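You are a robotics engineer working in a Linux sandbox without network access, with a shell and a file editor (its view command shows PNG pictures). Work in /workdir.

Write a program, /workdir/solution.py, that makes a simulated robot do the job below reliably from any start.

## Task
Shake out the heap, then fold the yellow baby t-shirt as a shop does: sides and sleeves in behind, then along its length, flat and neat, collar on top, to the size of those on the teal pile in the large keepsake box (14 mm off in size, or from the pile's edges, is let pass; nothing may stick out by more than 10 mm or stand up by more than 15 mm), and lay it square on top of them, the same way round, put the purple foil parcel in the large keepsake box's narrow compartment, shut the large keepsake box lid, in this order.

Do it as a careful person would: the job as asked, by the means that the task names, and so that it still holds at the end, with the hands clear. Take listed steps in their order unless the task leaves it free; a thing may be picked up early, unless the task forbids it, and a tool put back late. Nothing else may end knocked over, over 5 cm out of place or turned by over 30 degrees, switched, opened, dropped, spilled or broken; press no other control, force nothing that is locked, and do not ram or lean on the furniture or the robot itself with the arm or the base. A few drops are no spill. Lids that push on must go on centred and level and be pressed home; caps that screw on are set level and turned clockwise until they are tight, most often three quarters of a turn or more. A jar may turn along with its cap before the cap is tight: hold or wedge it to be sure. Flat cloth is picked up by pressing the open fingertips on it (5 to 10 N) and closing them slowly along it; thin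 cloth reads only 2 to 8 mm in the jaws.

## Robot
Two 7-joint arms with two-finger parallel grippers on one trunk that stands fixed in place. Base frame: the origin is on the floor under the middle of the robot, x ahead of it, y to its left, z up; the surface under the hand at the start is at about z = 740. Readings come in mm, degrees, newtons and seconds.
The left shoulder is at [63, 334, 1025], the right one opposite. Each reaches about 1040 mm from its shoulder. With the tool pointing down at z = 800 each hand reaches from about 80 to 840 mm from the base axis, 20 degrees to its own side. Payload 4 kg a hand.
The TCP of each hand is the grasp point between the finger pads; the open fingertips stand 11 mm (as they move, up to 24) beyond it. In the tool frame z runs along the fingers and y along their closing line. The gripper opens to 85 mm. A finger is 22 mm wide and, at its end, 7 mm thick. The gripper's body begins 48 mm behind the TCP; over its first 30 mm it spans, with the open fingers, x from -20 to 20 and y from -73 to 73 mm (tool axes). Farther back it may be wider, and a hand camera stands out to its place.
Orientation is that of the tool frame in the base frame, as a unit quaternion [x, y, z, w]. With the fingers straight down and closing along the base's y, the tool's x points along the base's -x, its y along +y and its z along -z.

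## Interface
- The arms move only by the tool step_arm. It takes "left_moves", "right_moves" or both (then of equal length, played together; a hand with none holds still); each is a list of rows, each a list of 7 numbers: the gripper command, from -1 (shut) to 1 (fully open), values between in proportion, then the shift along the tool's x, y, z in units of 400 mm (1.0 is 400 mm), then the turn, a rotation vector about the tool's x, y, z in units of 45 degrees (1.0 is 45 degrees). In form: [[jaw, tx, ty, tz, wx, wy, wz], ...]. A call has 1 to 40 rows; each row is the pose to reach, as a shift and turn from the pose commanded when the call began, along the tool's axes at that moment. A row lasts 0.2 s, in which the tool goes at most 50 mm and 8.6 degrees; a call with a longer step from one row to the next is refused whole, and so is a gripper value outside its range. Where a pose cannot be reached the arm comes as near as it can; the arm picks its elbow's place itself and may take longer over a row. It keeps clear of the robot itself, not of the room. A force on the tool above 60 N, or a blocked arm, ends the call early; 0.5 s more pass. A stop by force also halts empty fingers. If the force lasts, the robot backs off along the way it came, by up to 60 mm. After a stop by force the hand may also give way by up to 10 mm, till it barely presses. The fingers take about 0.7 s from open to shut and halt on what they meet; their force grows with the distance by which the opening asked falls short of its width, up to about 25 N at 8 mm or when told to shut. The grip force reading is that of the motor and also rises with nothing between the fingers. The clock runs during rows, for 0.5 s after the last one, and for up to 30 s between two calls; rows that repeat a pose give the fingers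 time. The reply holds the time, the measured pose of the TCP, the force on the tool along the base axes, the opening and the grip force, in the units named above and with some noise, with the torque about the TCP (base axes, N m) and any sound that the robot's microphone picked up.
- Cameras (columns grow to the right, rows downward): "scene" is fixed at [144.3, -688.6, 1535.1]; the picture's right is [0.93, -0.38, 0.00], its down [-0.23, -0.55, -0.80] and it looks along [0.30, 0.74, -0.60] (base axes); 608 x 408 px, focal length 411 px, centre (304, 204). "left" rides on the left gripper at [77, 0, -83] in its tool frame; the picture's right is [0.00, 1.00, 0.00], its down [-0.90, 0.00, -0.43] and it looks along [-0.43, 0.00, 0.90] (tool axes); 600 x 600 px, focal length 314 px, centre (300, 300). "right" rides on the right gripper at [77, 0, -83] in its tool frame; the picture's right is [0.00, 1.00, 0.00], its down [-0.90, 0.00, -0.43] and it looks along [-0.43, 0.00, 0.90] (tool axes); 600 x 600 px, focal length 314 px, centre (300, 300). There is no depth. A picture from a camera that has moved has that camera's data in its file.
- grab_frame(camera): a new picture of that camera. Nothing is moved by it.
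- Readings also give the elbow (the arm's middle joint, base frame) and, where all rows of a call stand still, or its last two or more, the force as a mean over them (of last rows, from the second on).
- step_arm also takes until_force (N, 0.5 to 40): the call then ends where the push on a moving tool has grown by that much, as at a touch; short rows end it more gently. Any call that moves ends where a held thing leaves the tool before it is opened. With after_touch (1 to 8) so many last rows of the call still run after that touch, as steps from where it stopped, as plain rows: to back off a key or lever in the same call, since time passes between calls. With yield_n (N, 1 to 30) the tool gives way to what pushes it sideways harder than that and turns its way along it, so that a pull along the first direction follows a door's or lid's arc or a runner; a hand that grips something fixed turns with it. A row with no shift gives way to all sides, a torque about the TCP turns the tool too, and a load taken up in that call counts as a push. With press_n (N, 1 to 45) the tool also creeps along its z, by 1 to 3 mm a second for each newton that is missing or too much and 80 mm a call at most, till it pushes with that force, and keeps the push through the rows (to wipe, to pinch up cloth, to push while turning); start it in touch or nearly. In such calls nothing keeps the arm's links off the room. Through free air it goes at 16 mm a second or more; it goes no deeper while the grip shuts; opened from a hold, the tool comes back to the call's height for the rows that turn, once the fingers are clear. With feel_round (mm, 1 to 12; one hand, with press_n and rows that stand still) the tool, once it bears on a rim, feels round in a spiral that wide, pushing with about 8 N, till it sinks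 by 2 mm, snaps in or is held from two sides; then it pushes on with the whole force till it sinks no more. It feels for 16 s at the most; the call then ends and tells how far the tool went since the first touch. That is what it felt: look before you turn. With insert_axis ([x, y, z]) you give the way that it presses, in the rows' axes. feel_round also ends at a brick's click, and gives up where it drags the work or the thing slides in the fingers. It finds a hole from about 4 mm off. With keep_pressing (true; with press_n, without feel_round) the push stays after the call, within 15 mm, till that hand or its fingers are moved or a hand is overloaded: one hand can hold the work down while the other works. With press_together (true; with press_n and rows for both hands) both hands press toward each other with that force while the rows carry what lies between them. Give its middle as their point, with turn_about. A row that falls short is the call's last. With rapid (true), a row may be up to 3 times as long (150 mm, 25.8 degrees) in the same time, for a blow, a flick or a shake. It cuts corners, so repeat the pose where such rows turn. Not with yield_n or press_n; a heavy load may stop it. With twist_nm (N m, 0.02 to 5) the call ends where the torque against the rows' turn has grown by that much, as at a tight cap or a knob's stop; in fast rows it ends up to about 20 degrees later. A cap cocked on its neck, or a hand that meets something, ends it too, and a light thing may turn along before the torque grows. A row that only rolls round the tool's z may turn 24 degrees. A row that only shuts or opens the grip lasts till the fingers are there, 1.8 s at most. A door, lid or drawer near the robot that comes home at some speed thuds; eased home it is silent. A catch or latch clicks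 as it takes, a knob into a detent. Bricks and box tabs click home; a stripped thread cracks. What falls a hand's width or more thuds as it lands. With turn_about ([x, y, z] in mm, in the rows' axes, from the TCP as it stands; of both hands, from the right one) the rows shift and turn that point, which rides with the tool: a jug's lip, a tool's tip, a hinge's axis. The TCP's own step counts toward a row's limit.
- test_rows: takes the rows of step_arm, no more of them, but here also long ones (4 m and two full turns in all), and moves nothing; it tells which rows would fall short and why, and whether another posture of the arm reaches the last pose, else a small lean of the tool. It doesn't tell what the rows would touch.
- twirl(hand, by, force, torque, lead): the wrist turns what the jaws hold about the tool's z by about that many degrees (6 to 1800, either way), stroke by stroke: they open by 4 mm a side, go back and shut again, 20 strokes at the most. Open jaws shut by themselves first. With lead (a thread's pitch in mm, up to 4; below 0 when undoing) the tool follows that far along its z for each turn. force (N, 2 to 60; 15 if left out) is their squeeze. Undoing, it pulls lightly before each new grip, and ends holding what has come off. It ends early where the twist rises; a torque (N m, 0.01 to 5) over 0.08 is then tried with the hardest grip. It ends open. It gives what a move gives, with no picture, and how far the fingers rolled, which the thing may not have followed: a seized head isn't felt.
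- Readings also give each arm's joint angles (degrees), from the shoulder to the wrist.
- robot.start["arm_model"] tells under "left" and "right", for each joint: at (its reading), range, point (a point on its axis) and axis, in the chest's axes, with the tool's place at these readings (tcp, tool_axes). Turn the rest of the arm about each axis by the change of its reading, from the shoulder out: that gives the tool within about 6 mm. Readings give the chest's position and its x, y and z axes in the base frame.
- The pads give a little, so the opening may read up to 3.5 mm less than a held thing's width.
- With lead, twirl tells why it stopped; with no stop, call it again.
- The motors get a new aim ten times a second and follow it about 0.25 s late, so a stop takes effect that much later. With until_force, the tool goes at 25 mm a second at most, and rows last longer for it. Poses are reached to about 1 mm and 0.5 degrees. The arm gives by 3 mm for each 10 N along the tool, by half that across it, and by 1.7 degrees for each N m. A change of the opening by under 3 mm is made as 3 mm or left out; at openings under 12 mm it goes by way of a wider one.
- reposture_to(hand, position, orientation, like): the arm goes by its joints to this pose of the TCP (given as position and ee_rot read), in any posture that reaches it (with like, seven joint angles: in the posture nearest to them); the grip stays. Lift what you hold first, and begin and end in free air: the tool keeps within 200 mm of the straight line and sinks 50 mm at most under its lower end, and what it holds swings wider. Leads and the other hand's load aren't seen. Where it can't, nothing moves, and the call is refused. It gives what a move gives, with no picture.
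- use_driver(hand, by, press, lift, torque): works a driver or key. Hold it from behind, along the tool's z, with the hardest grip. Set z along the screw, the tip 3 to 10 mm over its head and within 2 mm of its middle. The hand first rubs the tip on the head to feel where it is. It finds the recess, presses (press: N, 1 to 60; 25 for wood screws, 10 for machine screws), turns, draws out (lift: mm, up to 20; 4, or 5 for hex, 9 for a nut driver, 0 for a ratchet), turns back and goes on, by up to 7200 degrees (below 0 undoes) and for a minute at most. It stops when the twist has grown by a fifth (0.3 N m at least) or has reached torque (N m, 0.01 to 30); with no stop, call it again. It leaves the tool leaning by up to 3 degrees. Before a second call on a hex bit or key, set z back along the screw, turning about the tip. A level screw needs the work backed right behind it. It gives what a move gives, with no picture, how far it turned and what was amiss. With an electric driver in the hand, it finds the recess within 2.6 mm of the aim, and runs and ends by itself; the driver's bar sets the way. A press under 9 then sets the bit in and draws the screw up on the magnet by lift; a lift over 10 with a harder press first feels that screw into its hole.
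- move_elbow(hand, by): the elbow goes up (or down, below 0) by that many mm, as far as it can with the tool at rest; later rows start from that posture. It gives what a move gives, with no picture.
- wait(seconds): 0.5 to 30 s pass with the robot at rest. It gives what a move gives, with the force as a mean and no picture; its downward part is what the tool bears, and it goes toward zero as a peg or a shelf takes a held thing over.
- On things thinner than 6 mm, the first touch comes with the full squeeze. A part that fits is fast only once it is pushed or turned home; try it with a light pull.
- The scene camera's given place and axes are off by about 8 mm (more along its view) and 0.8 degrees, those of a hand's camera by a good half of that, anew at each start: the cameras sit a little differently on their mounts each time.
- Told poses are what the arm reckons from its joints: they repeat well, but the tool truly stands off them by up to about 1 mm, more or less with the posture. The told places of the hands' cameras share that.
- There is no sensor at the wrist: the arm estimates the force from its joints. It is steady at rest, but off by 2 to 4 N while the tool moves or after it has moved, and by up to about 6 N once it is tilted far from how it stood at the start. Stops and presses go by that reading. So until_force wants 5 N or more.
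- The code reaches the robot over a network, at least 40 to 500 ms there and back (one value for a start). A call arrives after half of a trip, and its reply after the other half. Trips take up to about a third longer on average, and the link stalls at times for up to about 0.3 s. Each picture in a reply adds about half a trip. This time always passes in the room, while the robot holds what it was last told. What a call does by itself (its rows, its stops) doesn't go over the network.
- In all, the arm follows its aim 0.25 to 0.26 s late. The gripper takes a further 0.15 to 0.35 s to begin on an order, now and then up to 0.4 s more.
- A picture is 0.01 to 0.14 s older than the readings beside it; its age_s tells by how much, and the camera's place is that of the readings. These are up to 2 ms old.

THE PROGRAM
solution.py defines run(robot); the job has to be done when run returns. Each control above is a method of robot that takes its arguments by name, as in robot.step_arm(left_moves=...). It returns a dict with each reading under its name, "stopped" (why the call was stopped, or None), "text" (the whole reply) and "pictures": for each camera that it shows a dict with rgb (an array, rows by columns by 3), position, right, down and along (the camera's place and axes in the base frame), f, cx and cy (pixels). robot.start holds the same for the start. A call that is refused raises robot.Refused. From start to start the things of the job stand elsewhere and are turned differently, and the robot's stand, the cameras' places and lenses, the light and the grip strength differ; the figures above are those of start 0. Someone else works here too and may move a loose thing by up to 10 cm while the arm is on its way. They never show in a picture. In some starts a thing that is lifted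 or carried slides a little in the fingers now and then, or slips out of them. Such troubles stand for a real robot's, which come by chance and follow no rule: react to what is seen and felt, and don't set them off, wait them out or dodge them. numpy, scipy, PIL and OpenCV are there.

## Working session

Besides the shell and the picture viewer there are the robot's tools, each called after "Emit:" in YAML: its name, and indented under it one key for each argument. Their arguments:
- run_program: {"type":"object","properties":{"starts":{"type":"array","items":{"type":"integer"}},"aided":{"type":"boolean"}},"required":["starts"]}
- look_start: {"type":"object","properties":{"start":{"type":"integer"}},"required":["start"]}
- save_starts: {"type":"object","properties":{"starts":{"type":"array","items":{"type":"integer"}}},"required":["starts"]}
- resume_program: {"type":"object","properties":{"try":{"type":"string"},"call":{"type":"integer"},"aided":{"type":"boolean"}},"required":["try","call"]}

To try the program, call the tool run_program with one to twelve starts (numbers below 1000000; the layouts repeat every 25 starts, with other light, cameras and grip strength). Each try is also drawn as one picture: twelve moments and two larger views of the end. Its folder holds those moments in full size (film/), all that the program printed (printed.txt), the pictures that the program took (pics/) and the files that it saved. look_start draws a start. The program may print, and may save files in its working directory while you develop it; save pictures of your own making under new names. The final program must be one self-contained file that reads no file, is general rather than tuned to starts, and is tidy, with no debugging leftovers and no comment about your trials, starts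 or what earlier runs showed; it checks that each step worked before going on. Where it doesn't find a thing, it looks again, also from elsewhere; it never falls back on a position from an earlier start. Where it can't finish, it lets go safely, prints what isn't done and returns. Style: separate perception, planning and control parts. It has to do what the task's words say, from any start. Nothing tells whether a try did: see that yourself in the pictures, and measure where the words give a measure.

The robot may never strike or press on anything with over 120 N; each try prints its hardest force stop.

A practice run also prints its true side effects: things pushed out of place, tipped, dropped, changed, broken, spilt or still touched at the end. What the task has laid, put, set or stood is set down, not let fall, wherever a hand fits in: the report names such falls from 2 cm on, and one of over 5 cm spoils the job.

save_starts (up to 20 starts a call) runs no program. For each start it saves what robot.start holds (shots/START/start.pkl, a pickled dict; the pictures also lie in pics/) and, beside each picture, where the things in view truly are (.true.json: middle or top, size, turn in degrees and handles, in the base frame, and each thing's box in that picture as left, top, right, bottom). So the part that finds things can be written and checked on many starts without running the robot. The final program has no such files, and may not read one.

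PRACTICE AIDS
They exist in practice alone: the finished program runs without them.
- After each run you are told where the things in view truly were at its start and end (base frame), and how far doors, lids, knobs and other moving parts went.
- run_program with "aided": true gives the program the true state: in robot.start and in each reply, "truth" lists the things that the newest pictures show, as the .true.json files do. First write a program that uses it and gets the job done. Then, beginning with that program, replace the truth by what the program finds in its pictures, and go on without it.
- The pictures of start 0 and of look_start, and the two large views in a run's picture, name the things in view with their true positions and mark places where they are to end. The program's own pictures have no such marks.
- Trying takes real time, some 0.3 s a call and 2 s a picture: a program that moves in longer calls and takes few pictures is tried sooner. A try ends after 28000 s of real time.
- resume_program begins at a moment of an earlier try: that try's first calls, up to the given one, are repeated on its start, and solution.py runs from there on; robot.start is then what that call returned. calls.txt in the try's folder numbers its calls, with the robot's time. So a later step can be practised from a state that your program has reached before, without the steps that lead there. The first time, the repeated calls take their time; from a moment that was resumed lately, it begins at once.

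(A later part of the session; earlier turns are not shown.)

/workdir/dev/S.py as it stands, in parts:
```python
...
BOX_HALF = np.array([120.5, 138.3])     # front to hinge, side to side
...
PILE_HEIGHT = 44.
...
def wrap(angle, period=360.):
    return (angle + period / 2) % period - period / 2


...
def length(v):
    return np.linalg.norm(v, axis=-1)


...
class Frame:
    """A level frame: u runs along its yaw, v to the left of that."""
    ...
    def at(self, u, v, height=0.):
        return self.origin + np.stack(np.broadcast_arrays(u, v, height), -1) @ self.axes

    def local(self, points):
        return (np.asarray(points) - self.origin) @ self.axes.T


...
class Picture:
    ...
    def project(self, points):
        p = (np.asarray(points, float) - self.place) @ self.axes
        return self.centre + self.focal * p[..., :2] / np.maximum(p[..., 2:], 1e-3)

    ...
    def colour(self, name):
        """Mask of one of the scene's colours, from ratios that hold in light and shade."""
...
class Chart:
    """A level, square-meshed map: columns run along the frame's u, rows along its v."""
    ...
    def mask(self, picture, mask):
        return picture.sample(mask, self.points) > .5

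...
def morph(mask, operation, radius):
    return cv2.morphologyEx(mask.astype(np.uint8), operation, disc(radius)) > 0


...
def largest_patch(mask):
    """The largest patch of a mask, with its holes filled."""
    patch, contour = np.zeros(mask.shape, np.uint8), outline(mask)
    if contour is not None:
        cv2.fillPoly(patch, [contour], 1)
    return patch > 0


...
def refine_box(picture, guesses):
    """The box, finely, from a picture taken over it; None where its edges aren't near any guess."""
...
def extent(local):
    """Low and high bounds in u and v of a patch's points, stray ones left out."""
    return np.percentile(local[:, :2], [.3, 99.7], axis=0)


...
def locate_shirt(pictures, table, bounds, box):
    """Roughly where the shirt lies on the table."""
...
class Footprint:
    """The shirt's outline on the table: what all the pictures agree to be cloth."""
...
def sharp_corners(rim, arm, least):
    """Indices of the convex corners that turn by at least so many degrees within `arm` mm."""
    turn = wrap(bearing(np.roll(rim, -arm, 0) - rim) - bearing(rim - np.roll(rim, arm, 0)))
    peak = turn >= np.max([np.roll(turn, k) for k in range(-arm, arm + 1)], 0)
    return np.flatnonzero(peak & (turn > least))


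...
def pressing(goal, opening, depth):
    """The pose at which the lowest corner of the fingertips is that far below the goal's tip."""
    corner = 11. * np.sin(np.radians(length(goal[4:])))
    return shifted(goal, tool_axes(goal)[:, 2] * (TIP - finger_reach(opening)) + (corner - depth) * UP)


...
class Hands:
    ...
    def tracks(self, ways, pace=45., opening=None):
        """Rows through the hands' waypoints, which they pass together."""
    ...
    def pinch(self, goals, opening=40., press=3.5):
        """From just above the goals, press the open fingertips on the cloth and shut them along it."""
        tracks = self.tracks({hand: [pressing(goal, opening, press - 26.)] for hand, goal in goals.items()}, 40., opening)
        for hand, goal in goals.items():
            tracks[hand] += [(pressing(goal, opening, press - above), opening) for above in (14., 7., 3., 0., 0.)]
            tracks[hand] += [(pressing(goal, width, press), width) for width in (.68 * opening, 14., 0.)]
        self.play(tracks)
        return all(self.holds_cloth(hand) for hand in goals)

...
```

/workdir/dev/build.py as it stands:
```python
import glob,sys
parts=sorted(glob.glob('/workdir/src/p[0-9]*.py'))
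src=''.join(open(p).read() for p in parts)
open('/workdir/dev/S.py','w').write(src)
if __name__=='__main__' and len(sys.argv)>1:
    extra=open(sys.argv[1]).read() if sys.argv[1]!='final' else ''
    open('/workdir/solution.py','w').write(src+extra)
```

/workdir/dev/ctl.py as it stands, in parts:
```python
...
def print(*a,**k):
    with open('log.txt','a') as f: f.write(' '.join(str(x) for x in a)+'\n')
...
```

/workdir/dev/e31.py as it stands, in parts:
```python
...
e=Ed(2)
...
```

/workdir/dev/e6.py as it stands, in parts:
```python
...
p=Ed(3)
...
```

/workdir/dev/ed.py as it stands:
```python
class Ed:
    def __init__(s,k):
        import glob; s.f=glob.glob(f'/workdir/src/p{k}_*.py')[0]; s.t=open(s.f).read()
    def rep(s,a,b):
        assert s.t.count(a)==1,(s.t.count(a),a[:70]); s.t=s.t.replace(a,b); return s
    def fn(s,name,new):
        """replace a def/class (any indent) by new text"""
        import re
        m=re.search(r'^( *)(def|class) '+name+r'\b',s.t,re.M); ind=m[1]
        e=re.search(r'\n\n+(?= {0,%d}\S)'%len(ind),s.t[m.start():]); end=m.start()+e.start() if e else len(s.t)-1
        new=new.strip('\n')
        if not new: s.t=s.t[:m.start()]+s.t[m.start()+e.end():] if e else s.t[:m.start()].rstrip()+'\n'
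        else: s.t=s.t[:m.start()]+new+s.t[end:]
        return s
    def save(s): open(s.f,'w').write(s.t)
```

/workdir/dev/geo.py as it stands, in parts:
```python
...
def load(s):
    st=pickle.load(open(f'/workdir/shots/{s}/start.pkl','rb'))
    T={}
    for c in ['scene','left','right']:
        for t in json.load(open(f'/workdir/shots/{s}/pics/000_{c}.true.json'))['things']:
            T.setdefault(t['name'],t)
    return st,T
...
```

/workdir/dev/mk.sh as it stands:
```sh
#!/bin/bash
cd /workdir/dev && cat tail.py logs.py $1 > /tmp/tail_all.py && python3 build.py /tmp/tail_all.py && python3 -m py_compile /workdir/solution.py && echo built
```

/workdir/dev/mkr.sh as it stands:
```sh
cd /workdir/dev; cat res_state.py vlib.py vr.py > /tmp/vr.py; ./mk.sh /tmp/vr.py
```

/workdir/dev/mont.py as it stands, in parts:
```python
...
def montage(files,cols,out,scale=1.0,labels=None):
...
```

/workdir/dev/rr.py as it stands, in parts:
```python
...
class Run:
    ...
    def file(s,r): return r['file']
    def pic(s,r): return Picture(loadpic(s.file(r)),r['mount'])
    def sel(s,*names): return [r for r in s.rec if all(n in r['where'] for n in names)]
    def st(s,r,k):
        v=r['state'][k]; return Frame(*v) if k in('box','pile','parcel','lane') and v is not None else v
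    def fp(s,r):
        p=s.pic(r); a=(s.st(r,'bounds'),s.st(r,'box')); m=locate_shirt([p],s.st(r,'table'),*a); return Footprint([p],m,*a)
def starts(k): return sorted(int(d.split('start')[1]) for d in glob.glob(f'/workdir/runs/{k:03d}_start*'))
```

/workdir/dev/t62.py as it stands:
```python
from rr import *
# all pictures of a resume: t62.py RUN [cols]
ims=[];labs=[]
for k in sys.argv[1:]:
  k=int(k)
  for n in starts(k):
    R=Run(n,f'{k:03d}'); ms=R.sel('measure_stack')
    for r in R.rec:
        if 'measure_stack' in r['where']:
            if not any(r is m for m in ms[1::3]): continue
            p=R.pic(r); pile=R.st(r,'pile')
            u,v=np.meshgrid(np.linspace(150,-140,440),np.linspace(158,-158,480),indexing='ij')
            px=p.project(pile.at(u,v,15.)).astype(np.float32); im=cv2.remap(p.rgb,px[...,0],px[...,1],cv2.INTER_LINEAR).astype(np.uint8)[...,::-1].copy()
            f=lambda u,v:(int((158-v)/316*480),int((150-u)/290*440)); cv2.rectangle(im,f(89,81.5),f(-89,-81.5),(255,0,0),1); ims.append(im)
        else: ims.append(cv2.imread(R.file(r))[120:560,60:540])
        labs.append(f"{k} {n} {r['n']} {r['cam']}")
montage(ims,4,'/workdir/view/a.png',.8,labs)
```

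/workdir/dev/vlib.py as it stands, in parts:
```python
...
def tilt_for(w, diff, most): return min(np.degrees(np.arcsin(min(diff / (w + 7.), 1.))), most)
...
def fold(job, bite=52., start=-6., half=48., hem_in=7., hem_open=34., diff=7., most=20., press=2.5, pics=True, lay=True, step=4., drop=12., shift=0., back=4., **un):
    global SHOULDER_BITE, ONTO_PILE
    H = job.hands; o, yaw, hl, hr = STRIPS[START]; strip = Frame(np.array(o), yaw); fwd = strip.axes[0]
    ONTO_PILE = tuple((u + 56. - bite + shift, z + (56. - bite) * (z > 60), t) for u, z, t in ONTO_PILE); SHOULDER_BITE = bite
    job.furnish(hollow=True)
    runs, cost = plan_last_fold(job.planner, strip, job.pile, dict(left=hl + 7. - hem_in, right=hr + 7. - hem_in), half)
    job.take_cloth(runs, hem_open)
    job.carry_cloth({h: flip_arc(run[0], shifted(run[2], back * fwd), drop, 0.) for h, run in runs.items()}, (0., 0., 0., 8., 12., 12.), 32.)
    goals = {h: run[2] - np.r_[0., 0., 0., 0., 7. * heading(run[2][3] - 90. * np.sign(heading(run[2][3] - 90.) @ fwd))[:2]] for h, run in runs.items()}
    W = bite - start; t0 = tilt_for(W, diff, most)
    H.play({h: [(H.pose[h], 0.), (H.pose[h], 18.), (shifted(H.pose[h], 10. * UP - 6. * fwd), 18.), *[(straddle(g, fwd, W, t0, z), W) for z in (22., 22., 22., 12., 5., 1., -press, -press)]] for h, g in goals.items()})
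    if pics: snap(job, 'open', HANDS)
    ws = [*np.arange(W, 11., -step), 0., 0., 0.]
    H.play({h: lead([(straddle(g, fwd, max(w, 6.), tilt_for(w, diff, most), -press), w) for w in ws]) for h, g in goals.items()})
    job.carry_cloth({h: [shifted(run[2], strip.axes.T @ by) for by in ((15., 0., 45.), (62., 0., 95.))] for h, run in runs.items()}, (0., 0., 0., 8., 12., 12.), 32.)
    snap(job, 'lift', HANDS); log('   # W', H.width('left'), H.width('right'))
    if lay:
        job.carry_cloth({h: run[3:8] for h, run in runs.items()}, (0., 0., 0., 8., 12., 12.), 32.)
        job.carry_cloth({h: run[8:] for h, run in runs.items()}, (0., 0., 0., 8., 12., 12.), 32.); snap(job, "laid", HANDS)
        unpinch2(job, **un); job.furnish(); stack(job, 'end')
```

View /workdir/view/a.png

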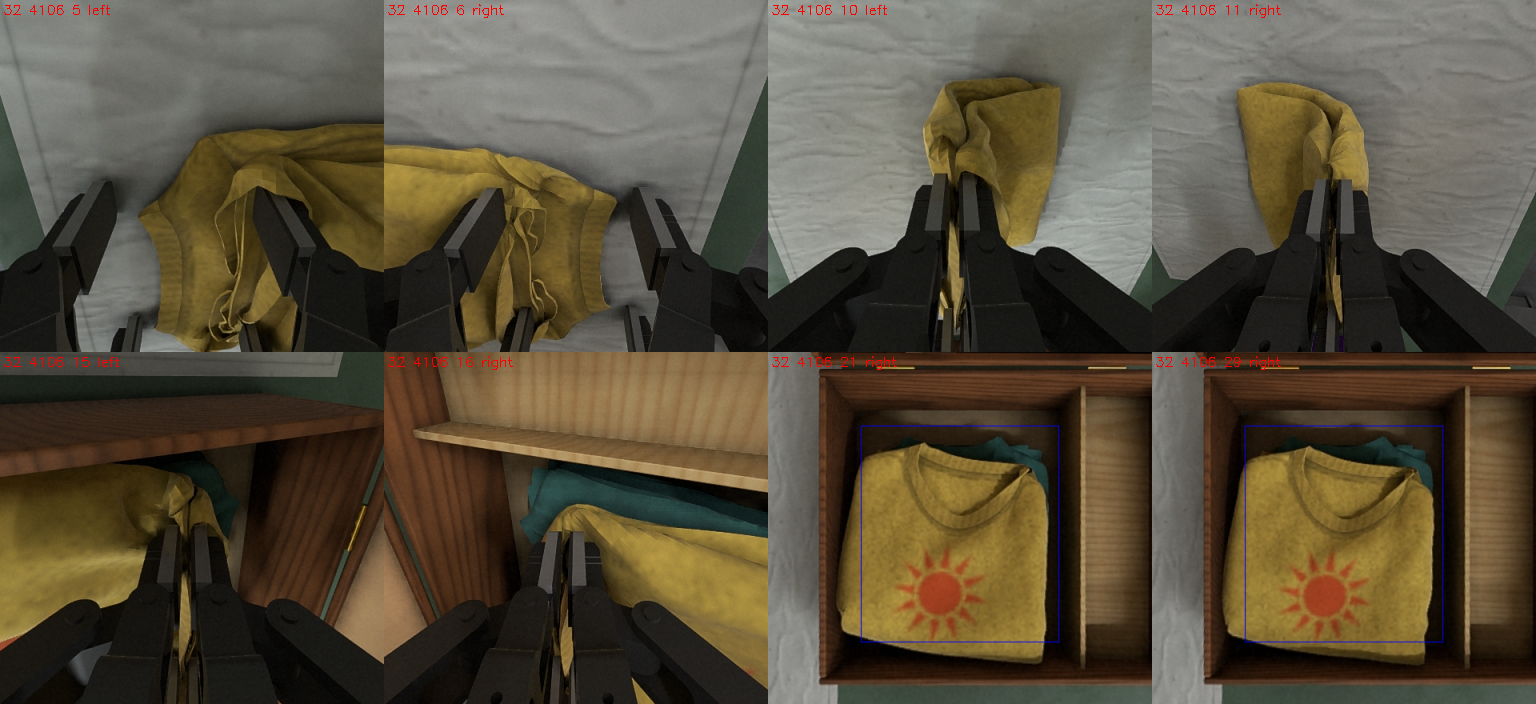

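```bash
cd /workdir/dev; for k in 028 029 031 032; do echo == $k; grep ' step ' ../runs/${k}*/log.txt | head -9 | tail -7 | sed 's/el[0-9]* q\[[^]]*\]//g' | cut -c1-220; done
```

```text
== 028
3 [318|66] carry_cloth step 15 l[463.2 187.9 763.9  91.9   0.2  -0.3] F[0.3 1.7 0.1] w3.5  g21.0 r[466.5  85.5 763.7 -90.6  -0.5   8.4] F[-0.8  2.   1. ] w2.6  g21.1 
4 [319|71]  step 1 l[463.6 187.4 753.3  91.9   0.   -0.3] F[-0.6  0.3  2.1] w3.5  g21.3 r[466.3  85.6 754.2 -90.6  -0.1   8.4] F[-0.7 -0.7  1.7] w2.6  g21.0 
5 [323|87]  step 12 l[436.9 186.2 739.9  91.9   6.7  -0.4] F[-0.3  0.8  5.9] w56.3  g1.3 r[439.3  86.9 740.7 -90.5   6.3   8.3] F[ 1.6 -0.2  6. ] w57.0  g1.1 
8 [326|106]  step 8 l[445.9 186.8 743.3  92.   10.1  -0.1] F[-4.   1.4  8. ] w31.4  g1.8 r[448.6  86.9 744.2 -90.6  10.    8.3] F[-2.9 -0.9  6.7] w31.7  g1.7 
11 [329|128]  step 8 l[461.9 187.4 743.7  92.1  20.2   0.1] F[-4.   1.4  9.9] w7.7  g9.2 r[465.2  86.5 744.2 -90.2  19.9   8.4] F[-3.8  0.9  7.9] w6.4  g7.3 
13 [333|152] carry_cloth step 5 l[525.7 189.6 834.7  92.    6.7  -0. ] F[-1.2  0.9 -2.1] w6.7  g6.6 r[528.7  86.7 833.7 -90.4   7.1   8.3] F[-1.6  0.5  0.5] w4.5  g20.6 
17 [340|194] carry_cloth step 22 l[ 457.  -197.6 1015.4   90.5    6.3   -2. ] F[-0.3  3.1  0.4] w6.7  g7.3 r[ 455.5 -301.  1014.   -90.5    5.1    4.4] F[-0.1  1.6  0.1] w4.5  g20.8 
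== 029
3 [319|89] carry_cloth step 16 l[469.4 187.8 763.6  92.3  -0.1  -1.2] F[-0.2  1.2  0.2] w1.9  g17.8 r[473.4  85.2 763.4 -90.7  -0.5  11.3] F[-1.   0.3  2.6] w1.9  g21.2 
4 [320|96]  step 1 l[469.5 187.9 752.7  92.3  -0.1  -1.2] F[-0.3 -0.3 -0.9] w1.9  g18.3 r[473.2  85.4 755.6 -90.7  -0.1  11.9] F[1.1 0.7 2.1] w1.9  g20.5 
5 [324|128]  step 12 l[439.9 186.3 737.9  92.1   5.7  -0.9] F[-0.4  3.5  6. ] w62.1  g2.0 r[441.9  87.5 741.4 -90.7   5.4  11.8] F[-0.9 -0.2  7.4] w62.7  g2.3 
6 [326|149]  step 9 l[450.7 187.  742.8  91.9   9.3  -0.5] F[-5.5  3.   7.3] w33.6  g1.8 r[454.4  88.  747.3 -90.7   9.7  11.6] F[-1.7  1.7  9.6] w33.3  g1.7 
7 [329|175]  step 8 l[470.3 187.5 743.2  92.   20.5  -0.5] F[-3.7  2.5  7.6] w4.8  g21.2 r[471.2  87.4 747.5 -90.4  20.1  11.8] F[-2.8 -1.  11.1] w8.3  g18.3 
8 [331|198] carry_cloth step 5 l[531.8 190.2 834.8  91.9   6.9  -0.6] F[ 0.7  0.2 -0.7] w4.5  g21.1 r[535.6  86.9 834.3 -90.6   7.   11.6] F[1.  0.  0.8] w8.0  g17.6 
11 [338|248] carry_cloth step 22 l[ 451.2 -197.8 1008.1   91.     5.5   -1.6] F[-0.9  1.9 -0.8] w4.5  g20.6 r[ 450.2 -301.3 1007.8  -90.4    4.8    8.7] F[0.  1.7 1.1] w8.0  g17.6 
== 031
3 [318|81] carry_cloth step 15 l[471.3 183.9 753.3  91.9   0.2  -2.3] F[0.6 1.  3.2] w3.5  g21.0 r[475.2  89.7 753.7 -89.8   0.1   4. ] F[1.  0.5 5.3] w4.5  g21.1 
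4 [322|106]  step 11 l[437.3 182.3 739.1  91.8   6.2  -2.2] F[-3.5  3.4  6.5] w59.2  g1.2 r[441.1  88.9 739.7 -89.6   6.1   4.4] F[ 1.6 -3.1  6. ] w58.2  g0.5 
7 [327|151]  step 15 l[462.6 183.3 744.7  91.8  20.2  -2. ] F[-3.3  5.   6.2] w6.7  g6.0 r[465.8  89.6 745.5 -89.2  19.9   4.8] F[-2.1 -4.   7.5] w7.0  g19.0 
9 [332|193] carry_cloth step 5 l[528.2 186.1 834.5  91.9   6.8  -2. ] F[-0.2  1.  -2.5] w5.8  g3.6 r[530.5  90.8 834.  -89.6   6.7   3.8] F[0.1 0.1 0. ] w6.1  g17.0 
13 [339|246] carry_cloth step 22 l[ 454.4 -202.2 1012.6   90.6    5.9   -3. ] F[-1.2  2.1  0. ] w5.8  g3.1 r[ 453.9 -297.2 1011.4  -89.9    4.9    3.2] F[0.5 1.4 0.1] w6.1  g16.4 
14 [342|271] carry_cloth step 11 l[ 645.  -199.6  801.5   90.4   24.9   -3.1] F[-0.5  2.5 -1. ] w5.1  g2.8 r[ 644.1 -294.4  799.9  -89.3   24.6    3.3] F[-0.9  0.6  2.3] w6.1  g17.1 
17 [348|324]  step 19 l[ 674.5 -198.4  892.2   90.5   24.9   -2.9] F[-0.8  1.9 -0.5] w23.7  g0.1 r[ 673.3 -294.5  891.   -89.5   24.9    3.1] F[ 0.3  0.6 -0.9] w23.7  g0.1 
== 032
3 [318|74] carry_cloth step 14 l[476.4 185.8 752.9  91.6   0.3  -1.5] F[1.3 1.4 1.5] w3.5  g21.0 r[480.4  88.  753.7 -89.4   0.1   3.2] F[1.  1.9 4.7] w3.5  g21.1 
4 [322|95]  step 11 l[440.3 184.1 737.4  91.8   4.8  -1.5] F[-0.8  1.8  9.2] w64.0  g2.7 r[444.8  87.8 737.8 -89.7   4.9   3.7] F[ 1.1 -1.7  9.2] w64.3  g2.2 
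7 [327|139]  step 16 l[466.5 185.5 744.1  91.8  20.1  -1.1] F[-3.   3.2  9.5] w8.3  g5.7 r[469.4  89.2 745.5 -89.3  20.1   4.1] F[-4.6 -2.5 10.6] w6.7  g4.5 
9 [332|175] carry_cloth step 5 l[532.1 188.4 834.3  91.9   6.8  -1.5] F[-0.4  0.6 -1.4] w3.8  g20.8 r[534.6  89.2 834.6 -89.6   7.    3.1] F[0.2 0.6 0.8] w3.8  g20.6 
13 [339|244] carry_cloth step 22 l[ 450.8 -200.7 1007.7   90.6    5.3   -2. ] F[-0.1  1.7 -1.8] w3.8  g20.5 r[ 450.5 -299.7 1008.1  -90.     5.1    2.8] F[-0.2  1.5 -0.1] w3.8  g20.0 
14 [342|270] carry_cloth step 11 l[ 640.9 -197.8  801.7   90.7   25.    -2.1] F[ 0.2  2.2 -0.5] w3.8  g20.9 r[ 639.5 -296.5  799.   -89.4   24.7    2.8] F[-1.6  0.7 -0.8] w3.8  g21.0 
17 [348|319]  step 19 l[ 670.3 -196.8  890.8   90.6   24.9   -1.8] F[-0.7  2.5 -0.6] w24.0  g0.1 r[ 669.  -297.1  891.7  -89.4   24.7    2.8] F[ 0.9  0.  -1.2] w24.0  g0.0 
```

```bash
cd /workdir/dev; python3 - <<'EOF'
from ed import Ed
Ed(3).rep("""            tracks[hand] += [(pressing(goal, width, press), width) for width in (.68 * opening, 14., 0.)]
""","""            tracks[hand] += [(pressing(goal, width, press), width) for width in (.68 * opening, 14., 0.)]
            tracks[hand] += [(pressing(goal, 0., -above), 0.) for above in (0., 3., 4., 4.)]
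""").save()
s=open('vlib.py').read()
s=s.replace("ws = [*np.arange(W, 11., -step), 0., 0., 0.]","ws = [*((w, -press) for w in np.arange(W, 11., -step)), (0., -press), (0., -press), (0., 0.), (0., 2.), (0., 4.), (0., 5.), (0., 5.)]")
s=s.replace("tilt_for(w, diff, most), -press), w) for w in ws]","tilt_for(w, diff, most), z), w) for w, z in ws]")
open('vlib.py','w').write(s)
EOF
cat > vr.py <<'EOF'
def resumed(job):
    fold(job, hem_in=11., hem_open=38., back=2., bite=54., diff=6.5, press=3., half=50.)
EOF
./mkr.sh
```

```text
built
```

Emit:
resume_program:
  try: "027_start4106"
  call: 110
  aided: true

```text
start 4106: the program ran to its end; ended at 360 s after 23 calls; force stops 0; side effects: none; picture: runs/033_start4106/film.png
truly, at the start (base frame, mm): yellow baby t-shirt middle [479.0, -602.0, 772.0], its own corners (two of the hem, then the upper outer ends) [[464.0, -537.0, 742.0], [464.0, -579.0, 742.0], [405.0, -659.0, 745.0], [578.0, -599.0, 741.0]], the middle of its top edge [494.0, -692.0, 749.0], 25% lying open; purple foil parcel middle [541.0, 458.0, 758.0], turned -4.0 degrees; large keepsake box's narrow compartment top [608.0, -382.0, 782.0], turned -89.0 degrees; large keepsake box lid middle [763.0, -278.0, 942.0], turned to 102.0 degrees (shut 0.0, open 102.0)
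truly, at the end (base frame, mm): yellow baby t-shirt middle [588.0, -244.0, 796.0], its own corners (two of the hem, then the upper outer ends) [[662.0, -235.0, 794.0], [663.0, -268.0, 794.0], [572.0, -229.0, 796.0], [590.0, -259.0, 791.0]], the middle of its top edge [681.0, -250.0, 788.0], 29% lying open; purple foil parcel middle [541.0, 458.0, 758.0], turned -4.0 degrees; large keepsake box's narrow compartment top [608.0, -382.0, 782.0], turned -89.0 degrees; large keepsake box lid middle [763.0, -278.0, 942.0], turned to 102.0 degrees (shut 0.0, open 102.0); folded teal t-shirt middle [604.0, -249.0, 774.0], turned -89.0 degrees; large keepsake box middle [607.0, -280.0, 782.0], turned -89.0 degrees; folded teal t-shirt middle [609.0, -248.0, 754.0], turned -90.0 degrees
truly, parts that move: large keepsake box lid turns from 0 (shut) to 102 (open) degrees: 102 at the start, 102 to 102 on the way, 102 at the end
```

```bash
cd /workdir/dev; k=033; grep '#' ../runs/$k*/log.txt | cut -c1-260; grep ' step ' ../runs/${k}*/log.txt | head -7 | tail -6 | sed 's/el[0-9]* q\[[^]]*\]//g' | cut -c1-220; python3 t62.py $k
```

```text
   # plan_last_fold ('cost', 2.5, {'left': 327.7, 'right': 330.3}, 'half', 50.0, 'strip', [415.1, 134.2, 740.1], 2.0, {'left': [[91.9, 0.0, -0.5], [91.8, 7.1, -1.5], [90.5, 25.0, -2.2]], 'right': [[-100.1, 5.0, 28.2], [-89.4, 7.0, 3.0], [-89.2, 25.0, 2.5]]})
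   # T open corners [[-151, 465, -38], [-176, 336, -37], [3, 309, -20], [-7, 462, -20]] own [[-136, 395, -36], [-135, 366, -33], [-60, 412, -32], [-79, 370, -34]] neck [-172, 381, -42] top -3 teal [[8, 0], [3, -1]]
   # T lift corners [[-77, 467, 43], [-61, 315, 35], [23, 307, -28], [12, 463, -26]] own [[-61, 398, 53], [-61, 370, 52], [-46, 411, -20], [-49, 368, -5]] neck [-67, 383, 62] top 72 teal [[3, -1], [8, 0]]
   # W 4.5 6.4
   # T laid corners [[-78, 81, 20], [-76, -83, 20], [52, -65, 5], [46, 80, 10]] own [[52, 13, 25], [52, -24, 20], [-27, 19, 12], [-12, -11, 7]] neck [34, -3, 26] top 35 teal [[3, -1], [8, 0]]
   # __init__ ('bounds', [[-88.0, -85.0], [88.0, 95.0]], 'top', 33.0, 'level', 22.5, {'size': 17.0, 'overhang': 13.5, 'shortfall': 1.0, 'sticking out': 7.0, 'standing up': 13.0, 'shape': 0.8})
   # T stack corners [[-79, 80, 20], [-79, -83, 18], [70, -70, 18], [69, 82, 12]] own [[62, 12, 10], [62, -21, 10], [-28, 19, 12], [-11, -11, 7]] neck [80, -3, 4] top 33 teal [[3, -1], [8, 0]]
2 [316|51] take_cloth step 13 l[742.  194.9 744.8  92.3   0.   -0.6] F[0.6 2.5 2.5] w7.0  g2.8 r[ 746.8   95.8  748.3 -100.4    5.2   28.5] F[0.7 2.2 1.7] w2.6  g20.5 
3 [320|72] carry_cloth step 15 l[470.7 185.5 753.1  91.8   0.4  -1.9] F[0.  1.9 4.1] w3.2  g20.4 r[473.5  87.1 752.4 -89.7  -0.1   3. ] F[ 0.6 -0.3  0.8] w2.6  g21.2 
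4 [323|91]  step 11 l[438.9 184.3 738.6  91.8   5.9  -1.5] F[-1.2  1.9  8. ] w61.1  g1.8 r[442.3  87.7 738.7 -89.7   5.6   3.3] F[-0.9 -0.9  5.2] w60.8  g1.1 
7 [329|138]  step 20 l[464.9 185.6 748.9  91.7  20.1  -1.2] F[-1.9  2.2  0.3] w4.5  g21.1 r[467.7  87.2 748.6 -89.4  19.8   2.9] F[ 0.7  0.3 -0.5] w6.7  g6.1 
9 [333|176] carry_cloth step 5 l[529.9 188.1 834.3  91.7   6.9  -1.9] F[-0.4  1.5 -0.7] w4.5  g20.5 r[532.7  88.3 834.5 -89.6   6.5   2.9] F[ 0.9 -1.1  0.7] w6.4  g5.5 
13 [341|233] carry_cloth step 22 l[ 453.2 -200.4 1010.6   90.5    5.5   -2.4] F[-0.9  0.9 -1.1] w4.5  g20.7 r[ 451.9 -299.3 1009.9  -89.8    5.     2.1] F[-1.2  0.6 -1. ] w6.4  g5.6 
```

View /workdir/view/a.png

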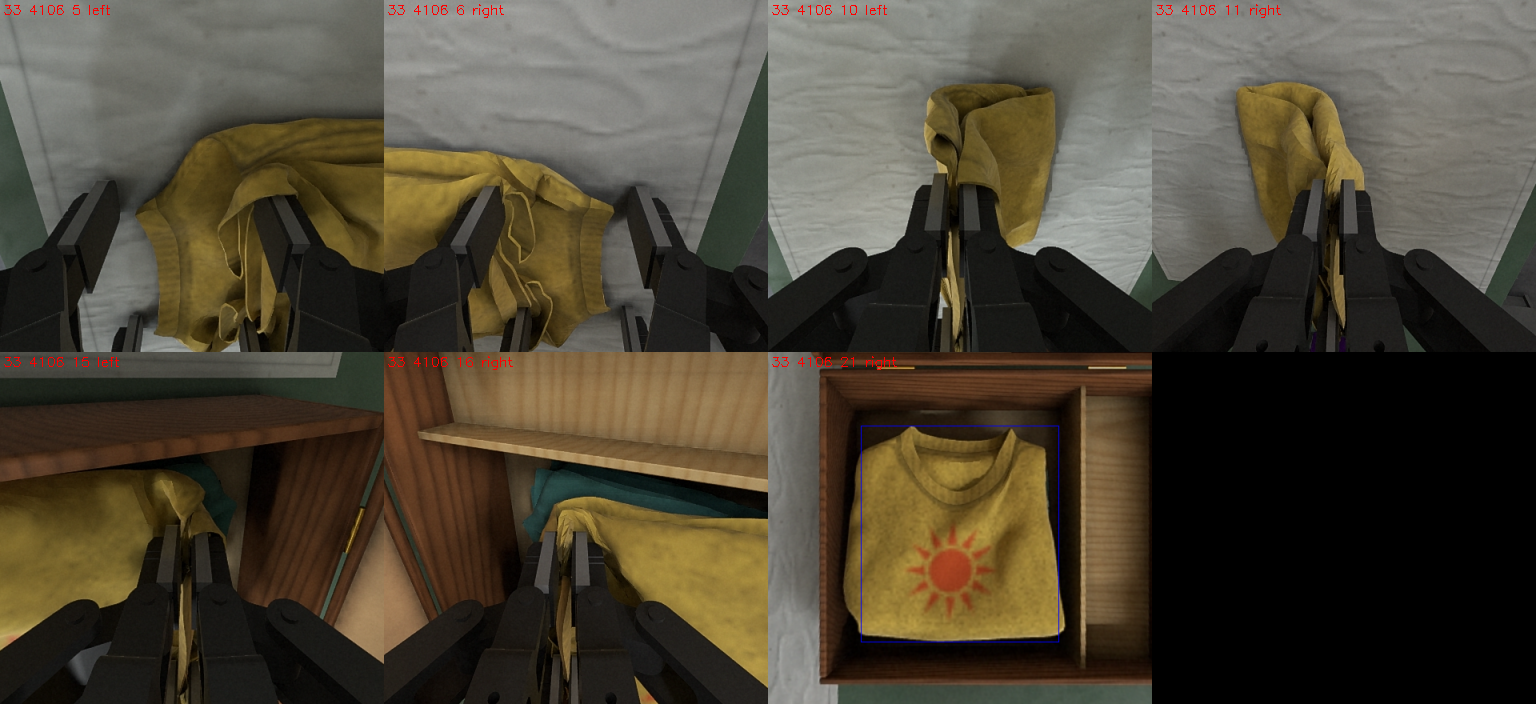

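```bash
cd /workdir/dev; cat > t63.py <<'EOF'
from rr import *
k=int(sys.argv[1]); ims=[];labs=[]
for n in map(int,sys.argv[2:]):
    R=Run(n,f'{k:03d}'); last=-9
    for r in R.sel('shirt_outline','spread_shirt'):
        if r['n']-last>4: ims.append(cv2.imread(R.file(r))[:420]); labs.append(f"{n} {r['n']} {r['cam']}")
        last=r['n']
montage(ims,4,'/workdir/view/a.png',.62,labs)
EOF
python3 t63.py 27 4101; grep -E '#|SETB' ../runs/027_start4101/log.txt | grep -v pile_moved | cut -c1-170
```

```text
   # measure_box done
   # find_hem (None, 'area', np.int64(22671), 'print', np.int64(292))
   # hanging_tips [[-8.4, 90.3, -301.5]]
   # lay_by_ends done
   # find_hem (([444.2, 183.4, 739.8], 9.6, 224.6), 'area', np.int64(59911), 'print', np.int64(1204))
   # lay_by_hem done
   # find_hem (None, 'area', np.int64(81774), 'print', np.int64(0))
   # hanging_tips [[10.5, 66.1, -320.0]]
   # lay_by_ends done
   # find_hem (None, 'area', np.int64(36913), 'print', np.int64(0))
   # hanging_tips [[-1.9, 69.4, -273.3]]
   # lay_by_ends done
   # find_hem (None, 'area', np.int64(36827), 'print', np.int64(0))
   # hanging_tips [[4.3, -59.0, -362.4]]
   # lay_by_ends done
   # find_hem (None, 'area', np.int64(51086), 'print', np.int64(0))
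   # hanging_tips [[32.4, 49.7, -364.5]]
   # lay_by_ends done
   # find_hem (None, 'area', np.int64(60049), 'print', np.int64(0))
   # hanging_tips [[4.0, 32.1, -390.3]]
   # lay_by_ends done
SETBACK Setback('the shirt could not be spread flat') ['stack_shirt', 'spread_shirt']
   # __init__ raised the shirt is not on the pile
   # T stack corners [[-255, 441, -41], [-113, 228, -37], [60, 197, -40], [-69, 586, -35]] own [[-81, 590, -42], [-148, 362, -43], [51, 191, -31], [-253, 430, -40]] neck 
SETBACK Setback('the shirt is not on the pile') ['take_shirt_back', 'pinch_in_box', '_ms', 'measure_stack', 'new', '__init__']
   # take_shirt_back done
   # stack_shirt raised the shirt could not be folded
   # parcel_in_slot True
   # move_parcel done
   # measure_box done
   # lid_is_shut True
```

View /workdir/view/a.png

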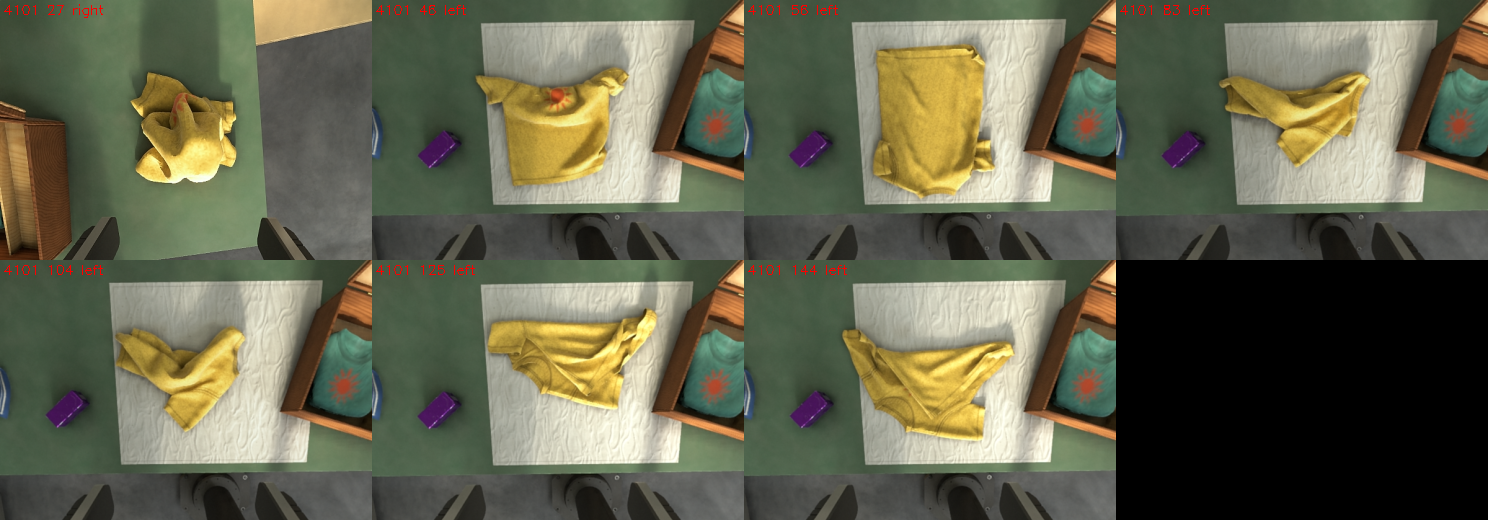

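```bash
cd /workdir/dev; for d in ../runs/023_* ../runs/027_* ; do echo -n "${d: -4} "; grep -E '# (lay_by|find_hem|__init__ \(.flaw|hanging_tips)|SETB' $d/log.txt | sed -E "s/.*find_hem \(None.*/-/; s/.*find_hem.*/H/; s/.*lay_by_(.).*done/<\1>/; s/.*lay_by_(.).*raised.*/<\1!>/; s/.*flaw ([0-9.]+).*/F\1/; s/.*hanging_tips //; s/SETBACK.*/X/; s/\.[0-9]//g" | tr '\n' ' ' | cut -c1-250; echo; done; cat > t64.py <<'EOF'
from rr import *
R=Run(4101,'027'); rs=[r for r in R.sel('shirt_outline','spread_shirt') if 54<=r['n']<=58]
ps=[R.pic(r) for r in rs]; r=rs[-1]; a=(R.st(r,'bounds'),R.st(r,'box')); fp=Footprint(ps,locate_shirt(ps,R.st(r,'table'),*a),*a)
rim=fp.rim; cs=sharp_corners(rim,16,32.); print(rim[cs]); u, v = np.meshgrid(np.linspace(20., 140., 9), np.linspace(-.42, .42, 11))
for i,j in permutations(cs,2):
    width=length(rim[j]-rim[i])
    if rim[i][0]>650 and rim[j][0]>650: print(i,j,width,(j-i)%len(rim))
EOF
python3 t64.py
```

```text
4000 - [[-56, 28, -347], [42, 79, -332]] <c> H <h> H F04 X X X 

4001 - [[-58, 23, -358], [32, 69, -350]] <c> H <h> H F04 X X X 

4004 - [[-58, 33, -362], [52, 41, -351]] <c> H <h> H F02 X - [] [] [] <c!> X - [] [] [] <c!> X - <c!> X H <c!> X - <c!> X - <c!> X - <c!> X - <c!> X X 

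4005 - [[-56, 21, -369], [50, 32, -362]] <c> H <h> H F09 X X X 

4007 - [[50, 32, -354], [-65, 42, -353]] <c> H <h> H F07 X - <c!> X - <c!> X - <c!> X - <c!> X - <c!> X - <c!> X - <c!> X H <c!> X X 

4008 - [[33, 61, -333]] <c> - [[-26, 12, -349], [28, 89, -327]] <c> H <h> H F01 X - [] [] [] <c!> X - [[50, 37, -346]] <c> H <h> - [[-3, 66, -318]] <c> H <h> H [[-30, 64, -362], [52, 62, -344]] <c> H <h> H F05 

4011 - [[20, 67, -359]] <c> H <h> H F03 X - [] [] [] <c!> X - [] [] [] <c!> X - [] [] [] <c!> X - [] [] [] <c!> X - [[30, 5, -311]] <c> - [[-2, 87, -365]] <c> H <h> H [[63, 7, -346], [-14, 50, -356]] <c> X 

4012 - [[-52, -13, -313]] <c> - [[-6, 53, -355]] <c> - [[28, 60, -369], [-50, 39, -374]] <c> H <h> H F01 X X X 

4014 - [[33, 63, -336]] <c> - [[-40, 56, -342], [41, 15, -334]] <c> - [[54, -6, -355], [-47, 68, -350]] <c> H <h> H F04 X X X 

4016 - [[-61, 35, -347], [49, 47, -338]] <c> H <h> H F06 X X X 

4019 - [[27, 66, -350]] <c> H <h> H F01 X - [] [] [] <c!> X - <c!> X - [] [] [] <c!> X - [] [] [] <c!> X - [[-36, 37, -348], [60, 39, -316]] <c> H <h> H [] [] [] <c!> X - [] [] [] <c!> X X 

4023 - [[24, 69, -350]] <c> H <h> H F03 X - [] [] [] <c!> X - [[32, 63, -330]] <c> H <h> H F38 <s!> X - [] [] [] <c!> X - [[1, -9, -357], [18, 107, -306]] <c> - [[6, 48, -317]] <c> - [[48, 63, -296], [-56, 11, -325]] <c> X 

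4100 - [[-56, 25, -360], [44, 56, -346]] <e> H <h> H F06 

4101 - [[-8, 90, -301]] <e> H <h> - [[10, 66, -320]] <e> - [[-1, 69, -273]] <e> - [[4, -59, -362]] <e> - [[32, 49, -364]] <e> - [[4, 32, -390]] <e> X X 

4102 - [[-60, 22, -334], [28, 61, -341]] <e> H <h> H F00 

4103 - [[-55, 48, -354], [58, 39, -346]] <e> H <h> H F00 

4105 - [[-57, 35, -362], [58, 31, -356]] <e> H <h> H F02 

4106 - [[-61, 31, -341], [51, 46, -336]] <e> H <h> H F00 

4107 - [[-57, 12, -353], [31, 78, -342]] <e> H <h> H F04 

4108 - [[-58, 32, -351], [47, 64, -346]] <e> H <h> H F02 X X 

4109 - [[-60, 6, -355], [25, 75, -342]] <e> H <h> H F06 

4110 - [[20, 71, -366]] <e> H <h> H F04 

4113 - [[-60, 29, -354], [50, 39, -350]] <e> H <h> H F04 

4114 - [[48, 47, -348], [-47, 34, -350]] <e> H <h> H F01 

[[527.9  34.6 739.8]
 [701.4  51.4 739.8]
 [730.6 295.1 739.8]
 [452.7 319.2 739.8]
 [389.7 204.2 739.8]
 [395.4 121.4 739.8]
 [457.6  22.5 739.8]]
265 529 245.47437268046843 264
529 265 245.47437268046843 911
```

```bash
cd /workdir/dev; cat > t65.py <<'EOF'
from rr import *
import re
for k in (27,23):
  for n in starts(k):
    R=Run(n,f'{k:03d}'); rs=[r for r in R.sel('measure_box') if 'shut_lid' not in r['where'] and 'stow_parcel' not in r['where']]
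    r=rs[1] if len(rs)>1 else rs[0]; p=R.pic(r); box=refine_box(p,[R.st(r,'box')])
    if box is None: continue
    chart = Chart(Frame(box.at(0., 0., PILE_HEIGHT - 6.), box.yaw), *BOX_HALF, 1.)
    patch = largest_patch(morph(chart.mask(p, p.colour('teal')), cv2.MORPH_OPEN, 3)); e=extent(box.local(chart.points[patch]))
    import json
    T=json.load(open(glob.glob(f'/workdir/shots/{n%25}/pics/*scene.true.json')[0])); T=T if isinstance(T,list) else T.get('things',T)
    teal=sorted([t for t in T if t['name'].startswith('folded teal')],key=lambda t:-t['centre'][2]); b=[t for t in T if t['name']=='large keepsake box']
    print(n,e.ravel(),e[1]-e[0],[(box.local(np.array(t['centre']))[:2]-e.mean(0), round(wrap(t['yaw_deg']+90-box.yaw,180) if 'yaw_deg' in t else 0,1)) for t in teal],[box.local(np.array(x['centre']))[:2] for x in b])
print(teal[0])
EOF
python3 t65.py
```

```text
4100 [-84.5 -43.3  77.5 107.7] [162. 151.] [(array([ 2.8, -0.1]), 0)] []
4101 [-85.5 -43.3  75.5 106.7] [161. 150.] [] []
4102 [-87.5 -43.3  76.5 108.7] [164. 152.] [] []
4103 [-88.5 -44.3  76.5 108.7] [165. 153.] [] []
4105 [-86.5 -43.3  76.5 109.7] [163. 153.] [(array([ 2.1, -0.8]), 0)] []
4106 [-84.5 -44.3  76.5 107.7] [161. 152.] [] []
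4107 [-86.5 -44.3  77.5 108.7] [164. 153.] [] []
4108 [-86.5 -44.3  76.5 107.7] [163. 152.] [] []
4109 [-86.5 -43.3  77.5 108.7] [164. 152.] [] []
4110 [-86.5 -43.3  76.5 107.7] [163. 151.] [] []
4113 [-86.5 -43.3  76.5 108.7] [163. 152.] [] []
4114 [-87.5 -44.3  77.5 109.7] [165. 154.] [(array([3.2, 0.8]), 0), (array([9.7, 5.1]), 0)] [array([1.5, 1.3])]
4000 [-85.5 -42.3  75.5 106.7] [161. 149.] [(array([3.1, 1.4]), 0)] []
4001 [-87.5 -43.3  76.5 107.7] [164. 151.] [] []
4004 [-85.5 -42.3  76.5 107.7] [162. 150.] [] []
4005 [-86.5 -43.3  75.5 109.7] [162. 153.] [(array([ 2.9, -1.8]), 0)] []
4007 [-86.5 -45.3  76.5 107.7] [163. 153.] [] []
4008 [-88.5 -44.3  75.5 107.7] [164. 152.] [] []
4011 [-84.5 -42.3  75.5 106.7] [160. 149.] [] []
4012 [-86.5 -44.3  77.5 108.7] [164. 153.] [] []
4014 [-87.5 -44.3  76.5 108.7] [164. 153.] [(array([ 3.8, -1.3]), 0), (array([10.3,  3.1]), 0)] [array([ 1.5, -1.2])]
4016 [-86.5 -43.3  76.5 108.7] [163. 152.] [] []
4019 [-86.5 -43.3  76.5 107.7] [163. 151.] [] []
4023 [-87.5 -44.3  76.5 108.7] [164. 153.] [] []Traceback (most recent call last):
  File "/workdir/dev/t65.py", line 14, in <module>
    print(teal[0])
          ~~~~^^^
IndexError: list index out of range
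```

```bash
cd /workdir/dev; cat > t66.py <<'EOF'
from rr import *
ims=[]
for n in (4100,4106,4114):
    R=Run(n,'027'); r=[r for r in R.sel('measure_box') if 'stack_shirt' in r['where']][0]; p=R.pic(r); pile=R.st(r,'pile')
    for t in r['truth'].values():
        if 'teal' in t['name']: print(t, pile.local(np.array(t['centre'])))
    s=.45; u,v=np.meshgrid(np.arange(130,-130,-s),np.arange(115,-115,-s),indexing='ij')
    px=p.project(pile.at(u,v,-10.)).astype(np.float32); im=cv2.remap(p.rgb,px[...,0],px[...,1],cv2.INTER_CUBIC); im=(np.clip(im/255,0,1)**.55*255).astype(np.uint8).copy()
    f=lambda u,v:(int((115-v)/s),int((130-u)/s))
    cv2.rectangle(im,f(92,81.5),f(-86,-81.5),(255,0,0),1); ims.append(im)
cv2.imwrite('/workdir/view/a.png',np.hstack(ims)[...,::-1])
EOF
python3 t66.py
```

```text
{'name': 'folded teal t-shirt', 'centre': [515.0, 12.0, 754.0], 'size': [163.0, 178.0, 20.0], 'yaw': -94.0, 'tilt': 0, 'foot_top_z': [742.0, 766.0]} [  7.2  -3.8 -29.2]
{'name': 'folded teal t-shirt', 'centre': [609.0, -248.0, 754.0], 'size': [163.0, 178.0, 20.0], 'yaw': -90.0, 'tilt': 0, 'foot_top_z': [742.0, 766.0]} [  8.5  -0.4 -30. ]
{'name': 'folded teal t-shirt', 'centre': [381.0, -311.0, 754.0], 'size': [163.0, 178.0, 20.0], 'yaw': -74.0, 'tilt': 0, 'foot_top_z': [742.0, 766.0]} [  9.9   5.3 -29.7]
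```

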